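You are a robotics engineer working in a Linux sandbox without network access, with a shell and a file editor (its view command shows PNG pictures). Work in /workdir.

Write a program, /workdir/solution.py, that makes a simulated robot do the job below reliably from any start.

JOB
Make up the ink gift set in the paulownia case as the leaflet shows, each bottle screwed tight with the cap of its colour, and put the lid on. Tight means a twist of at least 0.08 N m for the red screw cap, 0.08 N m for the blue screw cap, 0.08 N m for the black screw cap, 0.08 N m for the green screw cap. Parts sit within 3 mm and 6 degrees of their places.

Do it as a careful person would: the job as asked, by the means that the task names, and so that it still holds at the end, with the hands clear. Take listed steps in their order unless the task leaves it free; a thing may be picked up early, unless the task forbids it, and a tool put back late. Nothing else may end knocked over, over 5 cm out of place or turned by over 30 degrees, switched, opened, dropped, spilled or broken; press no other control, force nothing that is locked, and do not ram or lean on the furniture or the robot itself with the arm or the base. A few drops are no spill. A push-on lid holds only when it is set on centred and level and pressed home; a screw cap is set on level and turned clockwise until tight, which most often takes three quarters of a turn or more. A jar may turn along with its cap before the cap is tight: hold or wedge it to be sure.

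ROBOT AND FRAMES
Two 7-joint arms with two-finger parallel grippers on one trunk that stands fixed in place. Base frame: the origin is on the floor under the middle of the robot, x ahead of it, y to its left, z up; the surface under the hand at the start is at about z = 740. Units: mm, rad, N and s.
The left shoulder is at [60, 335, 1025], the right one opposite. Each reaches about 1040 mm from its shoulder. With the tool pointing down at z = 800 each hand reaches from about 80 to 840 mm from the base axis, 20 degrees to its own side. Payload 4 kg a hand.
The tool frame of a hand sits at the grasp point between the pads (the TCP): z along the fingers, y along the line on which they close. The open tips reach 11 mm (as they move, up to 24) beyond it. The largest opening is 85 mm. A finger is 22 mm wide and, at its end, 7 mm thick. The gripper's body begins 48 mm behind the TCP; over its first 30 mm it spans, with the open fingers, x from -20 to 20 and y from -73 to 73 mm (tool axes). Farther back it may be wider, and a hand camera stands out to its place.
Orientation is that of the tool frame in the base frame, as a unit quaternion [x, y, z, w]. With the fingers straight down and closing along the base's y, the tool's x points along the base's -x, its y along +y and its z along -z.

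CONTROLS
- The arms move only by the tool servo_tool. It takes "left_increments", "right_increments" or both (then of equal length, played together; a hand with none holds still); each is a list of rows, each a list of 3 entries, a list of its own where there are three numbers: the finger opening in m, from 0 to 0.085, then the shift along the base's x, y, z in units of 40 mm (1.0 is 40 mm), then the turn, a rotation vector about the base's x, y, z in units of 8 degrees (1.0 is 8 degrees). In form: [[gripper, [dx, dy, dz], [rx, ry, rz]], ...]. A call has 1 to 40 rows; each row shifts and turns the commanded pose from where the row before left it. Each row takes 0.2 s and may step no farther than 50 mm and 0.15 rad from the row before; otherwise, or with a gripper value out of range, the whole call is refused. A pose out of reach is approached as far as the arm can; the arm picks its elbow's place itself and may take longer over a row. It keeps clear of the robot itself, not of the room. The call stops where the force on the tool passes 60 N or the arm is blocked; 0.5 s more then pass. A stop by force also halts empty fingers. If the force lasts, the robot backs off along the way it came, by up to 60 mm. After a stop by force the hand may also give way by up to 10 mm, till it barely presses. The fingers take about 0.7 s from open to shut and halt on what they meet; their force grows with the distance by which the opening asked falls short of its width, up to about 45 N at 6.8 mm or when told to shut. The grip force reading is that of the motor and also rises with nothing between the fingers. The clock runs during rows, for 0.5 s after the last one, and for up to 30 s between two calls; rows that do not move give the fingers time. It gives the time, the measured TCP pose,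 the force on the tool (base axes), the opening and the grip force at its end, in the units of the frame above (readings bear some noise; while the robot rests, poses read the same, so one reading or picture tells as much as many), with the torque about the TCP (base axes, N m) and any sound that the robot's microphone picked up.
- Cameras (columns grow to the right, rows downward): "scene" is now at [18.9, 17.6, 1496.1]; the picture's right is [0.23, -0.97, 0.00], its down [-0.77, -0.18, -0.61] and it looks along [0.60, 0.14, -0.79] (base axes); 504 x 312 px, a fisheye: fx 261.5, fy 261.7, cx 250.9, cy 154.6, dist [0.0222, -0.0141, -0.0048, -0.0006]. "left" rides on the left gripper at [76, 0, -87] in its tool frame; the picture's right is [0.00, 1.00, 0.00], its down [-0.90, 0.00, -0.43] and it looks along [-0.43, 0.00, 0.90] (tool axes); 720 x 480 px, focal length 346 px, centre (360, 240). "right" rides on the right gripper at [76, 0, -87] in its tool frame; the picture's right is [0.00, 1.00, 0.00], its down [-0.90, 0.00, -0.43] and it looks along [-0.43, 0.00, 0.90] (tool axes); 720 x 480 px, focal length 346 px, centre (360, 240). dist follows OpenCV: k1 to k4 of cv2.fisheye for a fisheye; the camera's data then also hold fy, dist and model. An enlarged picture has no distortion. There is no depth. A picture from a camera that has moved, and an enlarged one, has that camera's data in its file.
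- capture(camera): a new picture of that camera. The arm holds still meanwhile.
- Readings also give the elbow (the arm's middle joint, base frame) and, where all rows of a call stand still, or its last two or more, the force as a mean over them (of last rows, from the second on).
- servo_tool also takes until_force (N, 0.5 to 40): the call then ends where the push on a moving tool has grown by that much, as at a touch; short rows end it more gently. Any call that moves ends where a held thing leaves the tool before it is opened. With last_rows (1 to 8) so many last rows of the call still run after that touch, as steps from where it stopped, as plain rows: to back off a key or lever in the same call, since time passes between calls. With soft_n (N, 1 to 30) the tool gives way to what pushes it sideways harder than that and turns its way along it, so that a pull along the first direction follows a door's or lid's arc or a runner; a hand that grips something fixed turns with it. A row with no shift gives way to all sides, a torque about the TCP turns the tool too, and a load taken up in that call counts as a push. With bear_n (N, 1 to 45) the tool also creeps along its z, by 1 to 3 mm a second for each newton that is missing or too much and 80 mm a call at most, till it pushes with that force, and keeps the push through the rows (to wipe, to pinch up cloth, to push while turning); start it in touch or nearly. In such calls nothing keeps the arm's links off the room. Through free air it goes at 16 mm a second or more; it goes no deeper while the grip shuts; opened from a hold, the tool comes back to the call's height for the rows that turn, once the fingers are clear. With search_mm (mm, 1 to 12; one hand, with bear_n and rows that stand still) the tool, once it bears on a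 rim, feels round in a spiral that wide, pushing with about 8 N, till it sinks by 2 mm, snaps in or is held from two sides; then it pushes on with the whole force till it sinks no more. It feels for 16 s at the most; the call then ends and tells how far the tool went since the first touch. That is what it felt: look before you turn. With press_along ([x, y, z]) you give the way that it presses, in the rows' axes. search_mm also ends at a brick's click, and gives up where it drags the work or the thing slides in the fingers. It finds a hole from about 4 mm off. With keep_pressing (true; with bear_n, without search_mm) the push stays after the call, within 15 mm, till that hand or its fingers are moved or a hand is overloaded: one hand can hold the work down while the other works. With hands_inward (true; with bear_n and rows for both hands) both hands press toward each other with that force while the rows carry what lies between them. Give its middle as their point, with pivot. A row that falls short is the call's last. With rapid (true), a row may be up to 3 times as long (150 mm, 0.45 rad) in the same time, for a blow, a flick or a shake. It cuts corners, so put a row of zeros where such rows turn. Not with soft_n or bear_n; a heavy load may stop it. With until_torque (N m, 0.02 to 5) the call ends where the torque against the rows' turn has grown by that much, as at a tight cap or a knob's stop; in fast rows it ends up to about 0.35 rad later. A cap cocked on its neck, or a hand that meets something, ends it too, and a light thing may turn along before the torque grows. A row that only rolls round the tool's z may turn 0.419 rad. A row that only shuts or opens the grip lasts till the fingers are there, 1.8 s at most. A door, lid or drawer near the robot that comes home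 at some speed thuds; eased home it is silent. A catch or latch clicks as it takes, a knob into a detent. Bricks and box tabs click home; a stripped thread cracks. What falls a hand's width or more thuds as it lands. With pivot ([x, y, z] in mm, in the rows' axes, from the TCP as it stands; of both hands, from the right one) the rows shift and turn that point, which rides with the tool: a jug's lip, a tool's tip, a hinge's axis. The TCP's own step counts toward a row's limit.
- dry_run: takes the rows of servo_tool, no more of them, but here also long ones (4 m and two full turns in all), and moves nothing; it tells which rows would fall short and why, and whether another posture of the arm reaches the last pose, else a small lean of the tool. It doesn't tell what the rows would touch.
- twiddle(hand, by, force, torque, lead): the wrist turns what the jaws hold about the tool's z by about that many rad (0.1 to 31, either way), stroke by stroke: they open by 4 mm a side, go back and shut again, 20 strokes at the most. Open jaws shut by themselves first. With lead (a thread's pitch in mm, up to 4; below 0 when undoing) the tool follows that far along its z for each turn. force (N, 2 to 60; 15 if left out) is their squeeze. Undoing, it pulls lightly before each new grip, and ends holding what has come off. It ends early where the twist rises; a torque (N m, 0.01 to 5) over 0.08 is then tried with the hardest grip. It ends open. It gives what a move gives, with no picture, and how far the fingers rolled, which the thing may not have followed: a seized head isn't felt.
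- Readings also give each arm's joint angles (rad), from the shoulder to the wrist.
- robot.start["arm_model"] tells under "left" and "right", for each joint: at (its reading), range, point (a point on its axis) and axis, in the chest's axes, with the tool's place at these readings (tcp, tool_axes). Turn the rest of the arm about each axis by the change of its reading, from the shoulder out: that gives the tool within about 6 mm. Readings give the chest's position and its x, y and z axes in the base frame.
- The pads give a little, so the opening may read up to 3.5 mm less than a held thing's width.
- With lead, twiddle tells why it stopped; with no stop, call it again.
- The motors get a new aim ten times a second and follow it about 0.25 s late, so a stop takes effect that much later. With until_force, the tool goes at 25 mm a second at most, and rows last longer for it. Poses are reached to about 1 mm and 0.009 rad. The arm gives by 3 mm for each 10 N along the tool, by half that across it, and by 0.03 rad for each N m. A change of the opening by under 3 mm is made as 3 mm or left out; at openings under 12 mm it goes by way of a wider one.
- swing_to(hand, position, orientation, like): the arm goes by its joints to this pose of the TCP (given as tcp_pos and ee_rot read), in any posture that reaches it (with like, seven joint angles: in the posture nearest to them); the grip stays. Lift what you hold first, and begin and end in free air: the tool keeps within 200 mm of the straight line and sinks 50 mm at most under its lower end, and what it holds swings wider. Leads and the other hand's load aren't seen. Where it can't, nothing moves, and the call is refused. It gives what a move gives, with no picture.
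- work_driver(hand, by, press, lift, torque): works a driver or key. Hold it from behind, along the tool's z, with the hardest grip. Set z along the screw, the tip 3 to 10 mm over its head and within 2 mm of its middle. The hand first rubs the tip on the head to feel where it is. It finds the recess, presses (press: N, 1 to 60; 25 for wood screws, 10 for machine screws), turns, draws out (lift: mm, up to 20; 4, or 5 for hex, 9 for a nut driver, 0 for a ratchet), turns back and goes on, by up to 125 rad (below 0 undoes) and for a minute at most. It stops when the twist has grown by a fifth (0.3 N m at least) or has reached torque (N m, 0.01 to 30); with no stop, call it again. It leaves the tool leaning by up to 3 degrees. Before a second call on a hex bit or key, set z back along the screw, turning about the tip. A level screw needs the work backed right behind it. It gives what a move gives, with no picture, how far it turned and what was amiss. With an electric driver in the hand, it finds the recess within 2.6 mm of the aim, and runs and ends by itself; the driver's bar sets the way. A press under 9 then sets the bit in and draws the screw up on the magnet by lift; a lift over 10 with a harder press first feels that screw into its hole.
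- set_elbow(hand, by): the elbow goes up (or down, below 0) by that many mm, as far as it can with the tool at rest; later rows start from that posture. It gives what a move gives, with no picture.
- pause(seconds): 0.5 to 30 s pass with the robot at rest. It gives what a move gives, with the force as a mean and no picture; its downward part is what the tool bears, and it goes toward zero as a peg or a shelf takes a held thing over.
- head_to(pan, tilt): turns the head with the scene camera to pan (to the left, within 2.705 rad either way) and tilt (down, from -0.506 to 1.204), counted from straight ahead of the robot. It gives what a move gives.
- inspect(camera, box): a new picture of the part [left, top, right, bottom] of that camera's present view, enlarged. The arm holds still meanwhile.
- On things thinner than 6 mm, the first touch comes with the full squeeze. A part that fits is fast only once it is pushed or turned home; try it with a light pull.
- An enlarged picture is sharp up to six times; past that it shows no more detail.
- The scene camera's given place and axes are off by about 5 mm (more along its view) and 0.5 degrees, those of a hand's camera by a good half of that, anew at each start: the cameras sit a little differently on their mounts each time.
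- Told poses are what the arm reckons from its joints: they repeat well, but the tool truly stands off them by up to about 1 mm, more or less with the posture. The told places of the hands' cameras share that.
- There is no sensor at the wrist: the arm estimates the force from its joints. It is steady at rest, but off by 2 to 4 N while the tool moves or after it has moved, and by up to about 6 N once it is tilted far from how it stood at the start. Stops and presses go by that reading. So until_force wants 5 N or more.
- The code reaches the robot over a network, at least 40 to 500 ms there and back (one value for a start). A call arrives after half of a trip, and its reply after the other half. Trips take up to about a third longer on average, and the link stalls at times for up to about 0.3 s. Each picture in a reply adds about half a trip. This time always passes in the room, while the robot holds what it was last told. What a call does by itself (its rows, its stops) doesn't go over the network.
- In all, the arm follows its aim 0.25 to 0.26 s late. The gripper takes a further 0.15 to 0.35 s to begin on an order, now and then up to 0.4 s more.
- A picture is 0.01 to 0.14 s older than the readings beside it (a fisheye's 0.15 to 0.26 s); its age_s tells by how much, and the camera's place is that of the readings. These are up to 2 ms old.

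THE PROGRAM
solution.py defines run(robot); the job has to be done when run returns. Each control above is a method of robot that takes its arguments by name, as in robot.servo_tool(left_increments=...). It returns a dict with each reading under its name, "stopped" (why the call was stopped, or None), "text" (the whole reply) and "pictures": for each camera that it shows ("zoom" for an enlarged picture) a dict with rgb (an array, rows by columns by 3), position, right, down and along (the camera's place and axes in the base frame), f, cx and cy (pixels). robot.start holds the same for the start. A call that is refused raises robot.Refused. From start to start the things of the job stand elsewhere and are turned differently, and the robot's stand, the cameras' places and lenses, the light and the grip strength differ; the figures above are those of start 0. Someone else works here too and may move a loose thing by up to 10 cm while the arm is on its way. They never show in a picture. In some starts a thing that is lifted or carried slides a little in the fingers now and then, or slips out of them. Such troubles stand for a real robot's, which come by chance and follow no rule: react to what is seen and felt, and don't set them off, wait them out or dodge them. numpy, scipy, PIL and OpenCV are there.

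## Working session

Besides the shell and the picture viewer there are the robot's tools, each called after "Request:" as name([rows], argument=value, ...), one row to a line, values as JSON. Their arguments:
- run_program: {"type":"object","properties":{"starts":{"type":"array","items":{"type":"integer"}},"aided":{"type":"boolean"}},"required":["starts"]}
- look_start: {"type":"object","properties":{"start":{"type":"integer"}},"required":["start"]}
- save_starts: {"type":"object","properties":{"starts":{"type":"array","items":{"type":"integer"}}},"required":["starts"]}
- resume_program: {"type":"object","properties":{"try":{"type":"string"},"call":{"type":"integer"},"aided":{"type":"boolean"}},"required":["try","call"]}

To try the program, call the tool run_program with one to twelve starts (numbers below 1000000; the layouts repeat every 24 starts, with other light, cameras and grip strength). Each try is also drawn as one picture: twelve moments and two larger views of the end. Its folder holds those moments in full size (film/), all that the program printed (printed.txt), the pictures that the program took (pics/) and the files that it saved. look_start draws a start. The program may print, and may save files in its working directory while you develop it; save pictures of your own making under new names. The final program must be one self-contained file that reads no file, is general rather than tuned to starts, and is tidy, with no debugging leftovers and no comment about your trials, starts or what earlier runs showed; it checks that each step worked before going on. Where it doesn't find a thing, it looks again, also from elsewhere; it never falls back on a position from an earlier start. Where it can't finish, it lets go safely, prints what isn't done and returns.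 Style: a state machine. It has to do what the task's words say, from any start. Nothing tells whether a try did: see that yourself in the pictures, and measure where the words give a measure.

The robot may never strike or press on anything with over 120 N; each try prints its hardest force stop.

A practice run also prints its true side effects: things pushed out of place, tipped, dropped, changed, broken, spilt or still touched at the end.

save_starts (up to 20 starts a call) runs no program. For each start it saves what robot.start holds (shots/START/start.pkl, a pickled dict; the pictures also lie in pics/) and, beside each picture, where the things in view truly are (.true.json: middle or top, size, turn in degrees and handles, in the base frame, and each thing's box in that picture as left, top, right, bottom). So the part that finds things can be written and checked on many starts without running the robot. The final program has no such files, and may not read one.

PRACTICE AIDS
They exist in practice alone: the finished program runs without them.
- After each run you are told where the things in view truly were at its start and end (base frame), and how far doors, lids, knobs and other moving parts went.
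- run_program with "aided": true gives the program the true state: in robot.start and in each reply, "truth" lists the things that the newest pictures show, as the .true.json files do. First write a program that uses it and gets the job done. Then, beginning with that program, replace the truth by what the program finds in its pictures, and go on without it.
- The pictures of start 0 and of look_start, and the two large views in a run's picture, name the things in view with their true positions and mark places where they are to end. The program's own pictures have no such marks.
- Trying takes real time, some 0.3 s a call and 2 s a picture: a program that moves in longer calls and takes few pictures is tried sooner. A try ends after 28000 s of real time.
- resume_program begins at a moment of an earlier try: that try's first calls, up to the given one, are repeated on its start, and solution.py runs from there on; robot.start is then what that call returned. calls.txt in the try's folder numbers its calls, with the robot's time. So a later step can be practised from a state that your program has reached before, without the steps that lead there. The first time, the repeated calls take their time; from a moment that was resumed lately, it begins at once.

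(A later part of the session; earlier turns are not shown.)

```bash
cd /workdir && wc -l src/*.py dev/*.py && cat src/10_geometry.py src/20_things.py
```

```text
   185 src/10_geometry.py
   167 src/20_things.py
   189 src/30_seeing.py
   123 src/35_colours.py
    36 src/37_marks.py
   103 src/40_scene.py
   216 src/50_hand.py
    85 src/60_plan.py
   448 src/70_job.py
    15 dev/_resume.py
    23 dev/base_explore.py
    76 dev/debug.py
     5 dev/ed.py
    59 dev/fitcase.py
    56 dev/fitgen.py
    21 dev/layout.py
    77 dev/lib.py
    14 dev/mont.py
    17 dev/montage0.py
    15 dev/reach.py
    33 dev/stats.py
    11 dev/t2.py
    12 dev/t3.py
    14 dev/t_cal.py
    43 dev/t_dims.py
    21 dev/t_search.py
    17 dev/t_seat.py
    28 dev/t_slide.py
    11 dev/t_survey.py
    36 dev/v0.py
    19 dev/x_elbow.py
    32 dev/x_screw.py
    25 dev/x_screw2.py
     2 dev/x_stop.py
  2234 total
import collections
import dataclasses
import enum
import functools
import itertools

import cv2
import numpy as np
from scipy import ndimage, optimize
from scipy.spatial import cKDTree
from scipy.spatial.transform import Rotation

UP = np.array([0.0, 0.0, 1.0])
DEG = np.pi / 180


# ---------------------------------------------------------------- geometry

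def frame(position=(0, 0, 0), rotvec=(0, 0, 0)):
    """A 4 x 4 pose from a position and a rotation vector."""
    pose = np.eye(4)
    pose[:3, :3] = Rotation.from_rotvec(rotvec).as_matrix()
    pose[:3, 3] = position
    return pose


def upright(x, y, z, yaw=0.0):
    return frame((x, y, z), (0, 0, yaw))


def inverse(pose):
    out = np.eye(4)
    out[:3, :3] = pose[:3, :3].T
    out[:3, 3] = -pose[:3, :3].T @ pose[:3, 3]
    return out


def carry(pose, points):
    """Points given in the frame `pose`, expressed in its parent frame."""
    return np.asarray(points, float) @ pose[:3, :3].T + pose[:3, 3]


def shifted(pose, shift):
    return frame(shift) @ pose


def turned(pose, rotvec, about):
    """The pose turned by a rotation vector (parent axes) about a point."""
    return frame(about) @ frame(rotvec=rotvec) @ frame(-np.asarray(about, float)) @ pose


def rotvec_of(pose):
    return Rotation.from_matrix(pose[:3, :3]).as_rotvec()


def yaw_of(pose):
    return np.arctan2(pose[1, 0] - pose[0, 1], pose[0, 0] + pose[1, 1])


def tilt_of(pose):
    return np.arccos(np.clip(pose[2, 2], -1, 1))


def wrap(angle, period=2 * np.pi):
    return (angle + period / 2) % period - period / 2


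def norm(vectors):
    return np.linalg.norm(vectors, axis=-1)


def unit(vectors):
    return vectors / np.maximum(norm(vectors), 1e-9)[..., None]


def grid(*axes):
    """All combinations of the given values, one to a row."""
    return np.stack(np.meshgrid(*axes, indexing="ij"), -1).reshape(-1, len(axes))


def spread(reach, step):
    """Values from -reach to reach that include zero."""
    count = int(np.ceil(reach / step))
    return np.linspace(-reach, reach, 2 * count + 1)


class Shape:
    """A rigid thing: boxes and upright cylinders that fill it, and points on its edges."""

    def __init__(self):
        self.boxes, self.cylinders, self.flanks = [], [], []
        self.points, self.tangents = np.zeros((0, 3)), np.zeros((0, 3))

    def _add(self, points, tangents):
        self.points = np.vstack([self.points, points])
        self.tangents = np.vstack([self.tangents, np.broadcast_to(tangents, points.shape)])
        return self

    def line(self, start, end, count):
        start, end = np.array(start, float), np.array(end, float)
        along = (np.arange(count)[:, None] + 0.5) / count
        return self._add(start + along * (end - start), unit(end - start))

    def rectangle(self, xs, ys, z, counts):
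        for y in ys:
            self.line((xs[0], y, z), (xs[1], y, z), counts[0])
        for x in xs:
            self.line((x, ys[0], z), (x, ys[1], z), counts[1])
        return self

    def posts(self, xs, ys, zs, count):
        for x, y in itertools.product(xs, ys):
            self.line((x, y, zs[0]), (x, y, zs[1]), count)
        return self

    def ring(self, radius, z, count, x=0.0, y=0.0):
        angle = np.arange(count) * 2 * np.pi / count
        cos, sin, zero = np.cos(angle), np.sin(angle), np.zeros(count)
        return self._add(np.c_[x + radius * cos, y + radius * sin, zero + z], np.c_[-sin, cos, zero])

    def box(self, xs, ys, zs, counts=None):
        """A solid box; with counts, also its twelve edges."""
        self.boxes.append(np.sort(np.array([xs, ys, zs], float)).T)
        if counts:
            for z in zs:
                self.rectangle(xs, ys, z, counts)
            self.posts(xs, ys, zs, counts[2])
        return self

    def cylinder(self, radius, zs, count=0):
        """A solid cylinder on the z axis; with count, also the outline of its flanks."""
        self.cylinders.append((radius, *zs))
        if count:
            self.flanks.append((radius, np.linspace(*zs, 2 * count + 1)[1::2]))
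        return self

    def edges(self, eye):
        """Edge points and their tangents that the shape itself doesn't hide from the eye."""
        points, tangents = [self.points], [self.tangents]
        for radius, heights in self.flanks:
            half = np.arccos(min(1.0, radius / max(norm(eye[:2]), 1e-6)))
            for angle in np.arctan2(eye[1], eye[0]) + np.array([-half, half]):
                points.append(grid([radius * np.cos(angle)], [radius * np.sin(angle)], heights))
                tangents.append(np.tile(UP, (len(heights), 1)))
        points, tangents = np.vstack(points), np.vstack(tangents)
        seen = ~self.hides(points, eye, -0.05)
        return points[seen], tangents[seen]

    def hides(self, points, eye, margin):
        """Which lines of sight from the eye to the points cross the shape grown by margin."""
        ray = eye - points
        ray = np.where(np.abs(ray) < 1e-9, 1e-9, ray)
        hidden = np.zeros(len(points), bool)
        for low, high in self.boxes:
            a, b = (low - margin - points) / ray, (high + margin - points) / ray
            enter, leave = np.minimum(a, b).max(1), np.maximum(a, b).min(1)
            hidden |= np.maximum(enter, 0) < np.minimum(leave, 1)
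        for radius, low, high in self.cylinders:
            a, b = ((z - points[:, 2]) / ray[:, 2] for z in (low - margin, high + margin))
            square = (ray[:, :2] ** 2).sum(1)
            middle = -(points[:, :2] * ray[:, :2]).sum(1) / square
            room = middle ** 2 - ((points[:, :2] ** 2).sum(1) - (radius + margin) ** 2) / square
            half = np.sqrt(np.maximum(room, 0))
            enter = np.maximum(np.minimum(a, b), middle - half)
            leave = np.minimum(np.maximum(a, b), middle + half)
            hidden |= np.maximum(enter, 0) < np.minimum(leave, 1)
        return hidden

    def distance(self, points):
        """The signed distance of points from the shape."""
        excess = [np.maximum(low - points, points - high) for low, high in self.boxes]
        excess += [np.stack([norm(points[..., :2]) - radius,
                             np.maximum(low - points[..., 2], points[..., 2] - high)], -1)
                   for radius, low, high in self.cylinders]
        return np.min([norm(np.maximum(e, 0)) + np.minimum(e.max(-1), 0) for e in excess], 0)

    def hull(self):
        """Points that span the shape: the corners of its boxes and rings on its cylinders."""
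        rings = Shape()
        for radius, *heights in self.cylinders:
            for height in heights:
                rings.ring(radius, height, 16)
        return np.vstack([rings.points, *(grid(*box.T) for box in self.boxes)])


# ---------------------------------------------------------------- the things (mm)
# Each has its origin in the middle of its foot and its length along x.

TABLE = 740.0
FLOOR, LEDGE, RIM = 5.0, 28.0, 36.0
CELL_Y, LONG_GROOVE_Y, BED_Y = -20.0, 4.5, 24.5
CELLS = (-98.0, -49.0, 0.0, 49.0, 98.0)
GROOVES = (-73.5, -24.5, 24.5, 73.5)
PEN_AXIS = 4.0


def both(half, middle=0.0):
    return (middle - half, middle + half)


def case_shape():
    shape = Shape().box(both(130), both(52), (0, FLOOR))
    shape.rectangle(both(130), both(52), LEDGE, (30, 14)).posts(both(130), both(52), (0, LEDGE), 4)
    shape.rectangle(both(125), both(47), RIM, (30, 14)).rectangle(both(120), both(42), RIM, (30, 14))
    for sign in (-1, 1):
        for length, width, height in ((125, 47, RIM), (130, 52, LEDGE)):
            shape.box(both(length), (sign * 42, sign * width), (0, height))
            shape.box((sign * 120, sign * length), both(width), (0, height))
    shape.posts(both(120), both(2.8, LONG_GROOVE_Y), (12, RIM), 4)
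    for groove, cell in zip(GROOVES, CELLS):
        shape.posts(both(2.8, groove), [-42], (12, RIM), 3).ring(8.9, FLOOR, 16, cell, -16)
    return shape


def divider_shape(half, count, grooves=()):
    shape = Shape().box(both(half), both(2.5), (0, 30)).posts(both(half), both(2.5), (2, 30), 12)
    shape.rectangle(both(half), both(2.5), 30, (count, 3)).rectangle(both(half - 2), both(2.5), 0, (count, 0))
    for groove in grooves:
        shape.posts(both(2.8, groove), [-2.5], (0, 30), 4)
    return shape


def bed_shape():
    shape = Shape().box(both(119), both(16.5), (0, 12))
    shape.rectangle(both(119), both(16.5), 0, (20, 4)).posts(both(119), both(16.5), (0, 24), 4)
    shape.rectangle((-8, 22), both(16.5), 12, (6, 0)).posts((-8, 22), both(16.5), (12, 24), 2)
    for sign, gap in ((-1, -8), (1, 22)):
        shape.rectangle((gap, sign * 119), both(16.5), 24, (16, 8))
        shape.rectangle((gap, sign * 82), both(6.5), 24, (10, 3))
        shape.box((gap, sign * 119), both(16.5), (0, 24))
    return shape


def rest_shape():
    shape = Shape().box(both(60), both(16), (0, 5)).rectangle(both(48), both(16), 5, (20, 0))
    for along, across in itertools.product((-1, 1), repeat=2):
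        xs, ys = (along * 48, along * 60), (across * 5.7, across * 16)
        shape.box(xs, ys, (0, 18)).rectangle(xs, ys, 18, (3, 3))
    return shape.posts(both(60), both(16), (0, 18), 3)


def bottle_shape():
    body, shoulder = both(21.3), both(17.7)
    shape = Shape().box(body, body, (1.3, 31.8), (10, 10, 4)).box(shoulder, shoulder, (0, 35.2))
    return shape.rectangle(shoulder, shoulder, 35.2, (10, 10)).ring(8.4, 50, 36).cylinder(10, (35, 49.9))


def cup_shape():
    shape = Shape().ring(20.9, 47.8, 36).ring(18.5, 47.8, 36).ring(21, 36, 24).ring(21, 40.3, 24)
    return shape.ring(19.5, 1.8, 24).cylinder(21, (8, 47.5), 8).cylinder(18, (0, 8))


def leaflet_shape():
    """Its foot as a solid, and lines over all of its leaning face."""
    shape = Shape().box(both(210), (0, 30), (0, 40))
    for height in range(0, 280, 20):
        shape.line((-215, 0.5 * height, height), (215, 0.5 * height, height), 30)
    return shape


def lid_shape():
    shape = Shape().box(both(130), both(52), (0, 38), (30, 14, 5))
    return shape.box(both(45), both(8), (38, 52), (16, 4, 3))


@dataclasses.dataclass(eq=False)
class Kind:
    """What a sort of thing looks like and how it is handled."""

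    shape: Shape
    sides: int = 2            # yaws in a full turn at which its outline is the same; 0 if round
    width: float = 0.0        # between the pads
    tips: float = 0.0         # height of the finger tips over its foot in a grip
    spots: tuple = (0.0,)     # where along its length it may be gripped
    entry: float = 31.0       # height over its place at which it meets the case
    drop: float = 0.0         # height over its place at which the fingers have no more room

    def yaws(self):
        return np.arange(0, 360 / self.sides, 3 * self.sides) * DEG if self.sides else np.zeros(1)


CASE = Kind(case_shape())
LEAFLET = Kind(leaflet_shape())
RACK = Kind(Shape().box(both(131.5), both(46), (0, 17), (30, 12, 3)))
REST = Kind(rest_shape())
LONG_DIVIDER = Kind(divider_shape(122, 44, GROOVES), width=5, tips=14)
SHORT_DIVIDER = Kind(divider_shape(24, 28), width=5, tips=14)
BED = Kind(bed_shape(), width=33, tips=16, spots=(-22, 36), drop=16)
PEN = Kind(Shape().box(both(79), both(4), (0, 8)), width=7, tips=-4, spots=(7,), entry=17, drop=9)
BOTTLE = Kind(bottle_shape(), sides=4, width=20, tips=36.5)
CAP = Kind(Shape().ring(11.7, 15.8, 48).ring(12.4, 0, 32).cylinder(12.4, (0, 15.5), 4),
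           sides=0, width=25, tips=3, entry=12, drop=6)
CUP = Kind(cup_shape(), sides=0, width=42, tips=34)
LID = Kind(lid_shape(), width=16, tips=40, entry=8)


@dataclasses.dataclass(eq=False)
class Thing:
    name: str
    kind: Kind
    colours: tuple
    place: np.ndarray = None  # where it belongs, in the frame of the case
    pose: np.ndarray = None   # where it was last seen
    packed: bool = False

    @property
    def shape(self):
        return self.kind.shape

    @property
    def position(self):
        return self.pose[:3, 3]


def parts_in_order():
    """The parts in the order of the leaflet."""
    wood, inks = ("brown wood",), [("red", "wine"), ("blue",), ("black",), ("green",)]
    return [
        Thing("long divider", LONG_DIVIDER, wood, upright(0, LONG_GROOVE_Y, FLOOR)),
        *(Thing(f"short divider {number}", SHORT_DIVIDER, wood, upright(x, CELL_Y, FLOOR, 90 * DEG))
          for number, x in enumerate(GROOVES, 1)),
        Thing("pen bed", BED, ("wine", "red"), upright(0, BED_Y, FLOOR)),
        Thing("pen", PEN, (), upright(0, BED_Y, FLOOR + 18)),
        *(Thing(f"{ink[0]} bottle", BOTTLE, ink, upright(x, CELL_Y, FLOOR)) for ink, x in zip(inks, CELLS)),
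        *(Thing(f"{ink[0]} cap", CAP, ink, upright(x, CELL_Y, FLOOR + 38.5)) for ink, x in zip(inks, CELLS)),
        Thing("cup", CUP, ("white",), upright(CELLS[-1], CELL_Y, FLOOR)),
        Thing("lid", LID, ("pale wood", "white"), upright(0, 0, LEDGE)),
    ]


def finger_reach(opening):
    """How far the finger tips stand beyond the TCP."""
    return float(np.interp(opening, (0, 12, 25, 43, 60, 85), (23.8, 24.1, 23.6, 21.8, 18.7, 11.0)))


def gripper_shape(opening):
    """The gripper in the tool frame."""
    shape, half, tip = Shape(), opening / 2, finger_reach(opening)
    for sign in (-1, 1):
        shape.box(both(11), (sign * half, sign * (half + 7)), (tip - 7, tip))
        shape.box(both(11), (sign * half, sign * (half + 13.5)), (tip - 40, tip - 6))
        shape.box(both(15), (sign * half / 2, sign * (half + 33)), (tip - 55, tip - 40))
        shape.box(both(14), (0, sign * (half / 2 + 50)), (tip - 95, tip - 55))
        shape.box(both(19), (0, sign * (half / 2 + 30)), (tip - 72, tip - 45))
    return shape.box(both(20), both(42), (-90, -48))


def hand_shape(opening):
    """The gripper with its camera and the wrist."""
    return gripper_shape(opening).box((45, 105), both(50), (-135, -80)).cylinder(46, (-350, -75))
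```

```bash
cd /workdir && cat src/50_hand.py src/60_plan.py
```

```text
# ---------------------------------------------------------------- the arms

DOWN = frame(rotvec=(0, np.pi, 0))
WRIST = np.array([0.0, 0.0, -309.4])
REACH = 722.0
PARK = np.array([300.0, 480.0, 1050.0])
ROW_SHIFT, ROW_TURN, CALL_ROWS = 44.0, 0.14, 40


def pointing_down(position, yaw):
    """A tool pose with the fingers down; at yaw 0 the camera is on the robot's side."""
    return upright(*position, yaw) @ DOWN


def heading(tool):
    return yaw_of(tool @ DOWN)


def lean_of(tool):
    """The rotation vector that leans the tool out of the vertical."""
    return rotvec_of(tool @ inverse(pointing_down((0, 0, 0), heading(tool))))


def between(start, end, share):
    pose = frame(rotvec=share * rotvec_of(end @ inverse(start))) @ start
    pose[:3, 3] = start[:3, 3] + share * (end[:3, 3] - start[:3, 3])
    return pose


def paced(poses, pace, turn=ROW_TURN):
    """One pose for each row along a path, starting and ending gently."""
    costs = [max(norm(b[:3, 3] - a[:3, 3]) / pace, norm(rotvec_of(b @ inverse(a))) / turn, 1e-6)
             for a, b in zip(poses, poses[1:])]
    marks = np.r_[0, np.cumsum(costs)]
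    ease = 0.35 if pace > 12 else 1.0
    for count in itertools.count(1):
        rank = np.minimum(np.arange(count), np.arange(count)[::-1])
        steps = np.minimum(1.0, ease * (rank + 1))
        if steps.sum() >= marks[-1]:
            break
    spots = np.interp(np.cumsum(steps) / steps.sum() * marks[-1], marks, np.arange(len(poses)))
    legs = np.minimum(spots.astype(int), len(poses) - 2)
    return [between(poses[leg], poses[leg + 1], spot - leg) for leg, spot in zip(legs, spots)]


class Slip(Exception):
    """What the hand held has left the fingers."""


class Hand:
    """One arm with its gripper and camera."""

    def __init__(self, robot, name):
        self.robot, self.name = robot, name
        self.side = 1 if name == "left" else -1
        self.shoulder = np.array([60.0, 335.0 * self.side, 1025.0])
        self.camera_error = np.eye(4)
        self.read(robot.start)
        self.aim, self.grip = self.pose.copy(), 85.0

    def read(self, reply):
        turn = Rotation.from_quat(reply[self.name + "_ee_rot"]).as_rotvec()
        self.pose = frame(reply[self.name + "_tcp_pos"], turn)
        self.force = np.array(reply[self.name + "_ft_force"])
        self.torque = np.array(reply[self.name + "_wrist_torque"])
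        self.opening = reply[self.name + "_opening"]
        self.last_joint = reply[self.name + "_joint angles"][6]
        self.elbow = np.array(reply[self.name + "_elbow"])
        self.report = reply["text"]

    def solids(self):
        """The hand, the forearm and the upper arm as (shape, pose)."""
        solids = [(hand_shape(self.opening), self.pose)]
        for end in (carry(self.pose, WRIST), self.shoulder):
            turn = Rotation.align_vectors([end - self.elbow], [UP])[0].as_rotvec()
            solids.append((Shape().cylinder(65, (-60, norm(end - self.elbow) + 50)), frame(self.elbow, turn)))
        return solids

    def overreach(self, tool):
        """By how much the wrist would lie beyond the stretched arm."""
        return norm(carry(tool, WRIST) - self.shoulder) - REACH

    def inward(self, point):
        return unit((self.shoulder - point) * (1, 1, 0))

    def pulled_in(self, tool):
        """The pose, moved toward the shoulder as far as the reach demands."""
        for _ in range(4):
            tool = shifted(tool, self.inward(carry(tool, WRIST)) * max(0.0, self.overreach(tool)))
        return tool

    def bearing(self, tool):
        away = -self.inward(carry(tool, WRIST))
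        return np.arctan2(away[1], away[0])

    def winding(self, tool):
        """How far the last joint is wound from its outer stop, from 0 to a full turn."""
        return (self.side * (heading(tool) - self.bearing(tool)) + 8 * DEG) % (2 * np.pi)

    def unwound_heading(self, tool):
        return self.bearing(tool) + self.side * (self.winding(tool) - 8 * DEG)

    def room_clockwise(self):
        """How far the hand can still turn clockwise, as seen from above."""
        return self.present_heading() - self.wound_back(self.aim) + 350 * DEG

    def wound_back(self, tool):
        """The heading from which the hand can turn clockwise the farthest."""
        return self.bearing(tool) + (170 + self.side * 172) * DEG

    def present_heading(self):
        """The heading of the aim, counted on from the side that the wrist is really wound to."""
        expected = self.bearing(self.aim) + self.side * (2.75 - self.last_joint) / 0.9
        return expected + wrap(heading(self.aim) - expected)

    def play(self, poses, **options):
        """Runs through the poses, a row for each. Tells whether all rows were run."""
        for first in range(0, len(poses), CALL_ROWS):
            rows = []
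            for pose in poses[first:first + CALL_ROWS]:
                shift = np.round(pose[:3, 3] - self.aim[:3, 3], 1)
                turn = rotvec_of(pose @ inverse(self.aim))
                rows.append([self.grip / 1000, (shift / 40).tolist(), (turn / (8 * DEG)).tolist()])
                self.aim = frame(self.aim[:3, 3] + shift, rotvec_of(pose))
            reply = self.robot.servo_tool(**{self.name + "_increments": rows}, **options)
            self.read(reply)
            trace("play", self, len(rows), options, reply)
            if reply["stopped"] or "stopped in row" in self.report:
                self.aim = self.pose.copy()
                if "left the tool" in self.report:
                    raise Slip
                return False
        return True

    def move(self, *poses, pace=ROW_SHIFT, rest=0, **options):
        path = paced([self.aim, *poses], pace)
        return self.play(path + path[-1:] * rest, **options)

    def move_exactly(self, goal, pace=12):
        """Moves through free air and corrects what is left of the error."""
        self.move(goal, pace=pace, rest=2)
        for _ in range(2):
            shift, turn = self.pose[:3, 3] - goal[:3, 3], rotvec_of(self.pose @ inverse(goal))
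            shift, turn = shift * (np.abs(shift) > 0.7), turn * (np.abs(turn) > 0.35 * DEG)
            if shift.any() or turn.any():
                self.aim = shifted(turned(goal, turn, goal[:3, 3]), shift)
                self.move(goal, pace=pace, rest=2)

    def make_up_error(self):
        """Lets the next move make up for how far the tool is sideways off its aim."""
        self.aim = shifted(self.pose, (self.aim[2, 3] - self.pose[2, 3]) * UP)

    def look(self, box=None):
        """A picture from the hand's camera; with a box, an enlarged one."""
        if box is None:
            picture = self.robot.capture(camera=self.name)["pictures"][self.name]
        else:
            picture = self.robot.inspect(camera=self.name, box=box)["pictures"]["zoom"]
        return View(picture, self.camera_error, [(gripper_shape(self.opening), self.pose)])

        if opening != self.grip:
            self.grip = float(opening)
            self.play([self.aim])

    def route(self, goal, height, detour=0.0):
        """Up to the height, across with the wrist kept within its range, and down to the goal.

        With a detour, the hand crosses and turns that much nearer to the robot.
        """
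        yaws = self.present_heading(), self.unwound_heading(goal)
        ends = [np.r_[pose[:2, 3], max(height, pose[2, 3])] for pose in (self.aim, goal)]
        leans = lean_of(self.aim), lean_of(goal)
        poses = []
        for share in np.linspace(0, 1, 25):
            place, yaw, lean = (a + share * (b - a) for a, b in (ends, yaws, leans))
            poses.append(turned(pointing_down(place, yaw), lean, place))
        poses = [poses[0], *(shifted(pose, (-detour, 0, 0)) for pose in poses), poses[-1]]
        return [self.pulled_in(pose) for pose in poses] + [goal]

    def spread_elbow(self):
        """Swings the elbow outward, where it doesn't block the head's view."""
        axis = unit(carry(self.pose, WRIST) - self.shoulder)
        bend = np.cross(axis, np.cross(self.elbow - self.shoulder, axis))
        swivel = np.arctan2(self.side * np.cross(axis, bend)[2], bend[2])
        wanted = 65 * DEG - 0.2 * self.winding(self.pose)
        if 2 * DEG < swivel < wanted - 15 * DEG:
            self.read(self.robot.set_elbow(hand=self.name, by=norm(bend) * (np.cos(wanted) - np.cos(swivel))))
            self.aim = self.pose

    def park(self):
        goal = pointing_down(PARK * (1, self.side, 1), self.side * 45 * DEG)
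        self.move(*self.route(goal, TABLE + 150))


class Head:
    """The head with the scene camera."""

    EYE = np.array([20.0, 0.0, 1495.0])
    FOCAL, CENTRE = 261.0, np.array([252, 156])

    def __init__(self, robot, hands):
        self.robot, self.hands = robot, hands
        self.camera_error = np.eye(4)

    def look(self, point, span):
        """An enlarged picture that is about `span` wide at the point."""
        away = point - self.EYE
        self.robot.head_to(pan=float(np.arctan2(away[1], away[0])),
                           tilt=float(min(np.arctan2(-away[2], norm(away[:2])), 1.2)))
        half = int(np.clip(self.FOCAL * np.arctan(span / 2 / norm(away)), 42, 150))
        box = np.r_[self.CENTRE - half, self.CENTRE + half].tolist()
        picture = self.robot.inspect(camera="scene", box=box)["pictures"]["zoom"]
        return View(picture, self.camera_error, [solid for hand in self.hands for solid in hand.solids()])


# ---------------------------------------------------------------- planning

CARRY_HEIGHT = TABLE + 75
PINCH = 6.0
FINGER_ROOM = 16.0
LEANS = sorted(grid(spread(24, 3), spread(14, 1)) * DEG, key=lambda lean: norm(lean * (1, 4)))


@dataclasses.dataclass
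class Grasp:
    hand: Hand
    tool: np.ndarray   # the tool as the fingers close
    hold: np.ndarray   # the thing in the tool frame once it is lifted
    direct: bool       # whether the thing can go into the case without a new grip


def clearance(shape, pose, things):
    """The gap between a shape and the nearest of the things."""
    points = np.vstack([carry(thing.pose, np.vstack([thing.shape.points, thing.shape.hull()]))
                        for thing in things] + [np.zeros((0, 3))])
    return shape.distance(carry(inverse(pose), points)).min(initial=100)


def leaned_into_reach(hand, tool, about):
    """The pose, leaned about a point toward the shoulder until the arm reaches it."""
    axis = np.cross(UP, hand.inward(about))
    for degrees in range(0, 42, 2):
        pose = turned(tool, axis * degrees * DEG, about)
        if hand.overreach(pose) <= 0:
            break
    return hand.pulled_in(pose)


def viewpoint(hand, point, yaw, height=175.0):
    """A tool pose from which the camera sees the point clear of the fingers."""
    tool = pointing_down((*point[:2], TABLE + height), yaw) @ frame((20, 0, 0))
    return leaned_into_reach(hand, tool, point)


def grasp_at(hand, thing, spot, yaw, case):
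    """The grasp with the least lean that the hand reaches, if any."""
    kind = thing.kind
    back = frame((0, 0, PINCH - finger_reach(kind.width)))
    for pitch, roll in LEANS:
        pinch = pointing_down((spot, 0, kind.tips + PINCH + 11 * (abs(pitch) + abs(roll))), yaw)
        pitched = frame(rotvec=(0, pitch, 0)) @ back
        tool = thing.pose @ pinch @ frame(rotvec=(roll, 0, 0)) @ pitched
        short_by = hand.overreach(shifted(tool, 20 * UP))
        if short_by <= 0:
            above = shifted(case @ thing.place, (kind.entry + 8) * UP) @ pinch @ pitched
            direct = hand.overreach(above) <= 0 and (kind.width < 15 or not (pitch or roll))
            return Grasp(hand, tool, inverse(pinch @ pitched), direct)
        if short_by > 130 and not (pitch or roll):
            break
    return None


def plan_grasp(scene, hands, thing):
    """The grasp that keeps clear of the neighbours, leans least and needs no second grip."""
    kind = thing.kind
    neighbours = scene.others(thing, *{PEN: [scene.rest]}.get(kind, []),
                              *([scene.rack] if kind.width < 6 else []))
    shape = hand_shape(kind.width + FINGER_ROOM)

    def cost(grasp):
        roll, pitch, _ = lean_of(grasp.tool) @ grasp.tool[:3, :3] / DEG
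        facing = grasp.tool if kind.sides != 2 else HALF_TURN @ grasp.tool
        return (max(0.0, 12 - clearance(shape, grasp.tool, neighbours)) ** 2 / 8
                + abs(pitch) / 4 + abs(roll) + (0 if grasp.direct else 30 if kind.width < 10 else 4)
                + grasp.hand.overreach(grasp.tool) / 100
                + abs(wrap(heading(facing) - grasp.hand.bearing(grasp.tool) - grasp.hand.side * 0.6)) / 10)

    yaws = np.arange(0, 360, 180 if kind.sides == 2 else 15) * DEG
    grasps = [grasp_at(hand, thing, spot, yaw, scene.case.pose)
              for hand, spot, yaw in itertools.product(hands, kind.spots, yaws)]
    return min(filter(None, grasps), key=cost, default=None)


def free_spot(scene, thing):
    """A pose on the bare table, within easy reach of both hands, to set a thing down."""
    poses = [upright(x, y, TABLE, yaw_of(thing.pose)) for x, y in grid(range(290, 480, 20), spread(200, 20))]
    return max(poses, key=lambda pose: min(clearance(thing.shape, pose, scene.others(thing)), 50)
               - norm(pose[:2, 3] - (430, 0)) / 20)
```

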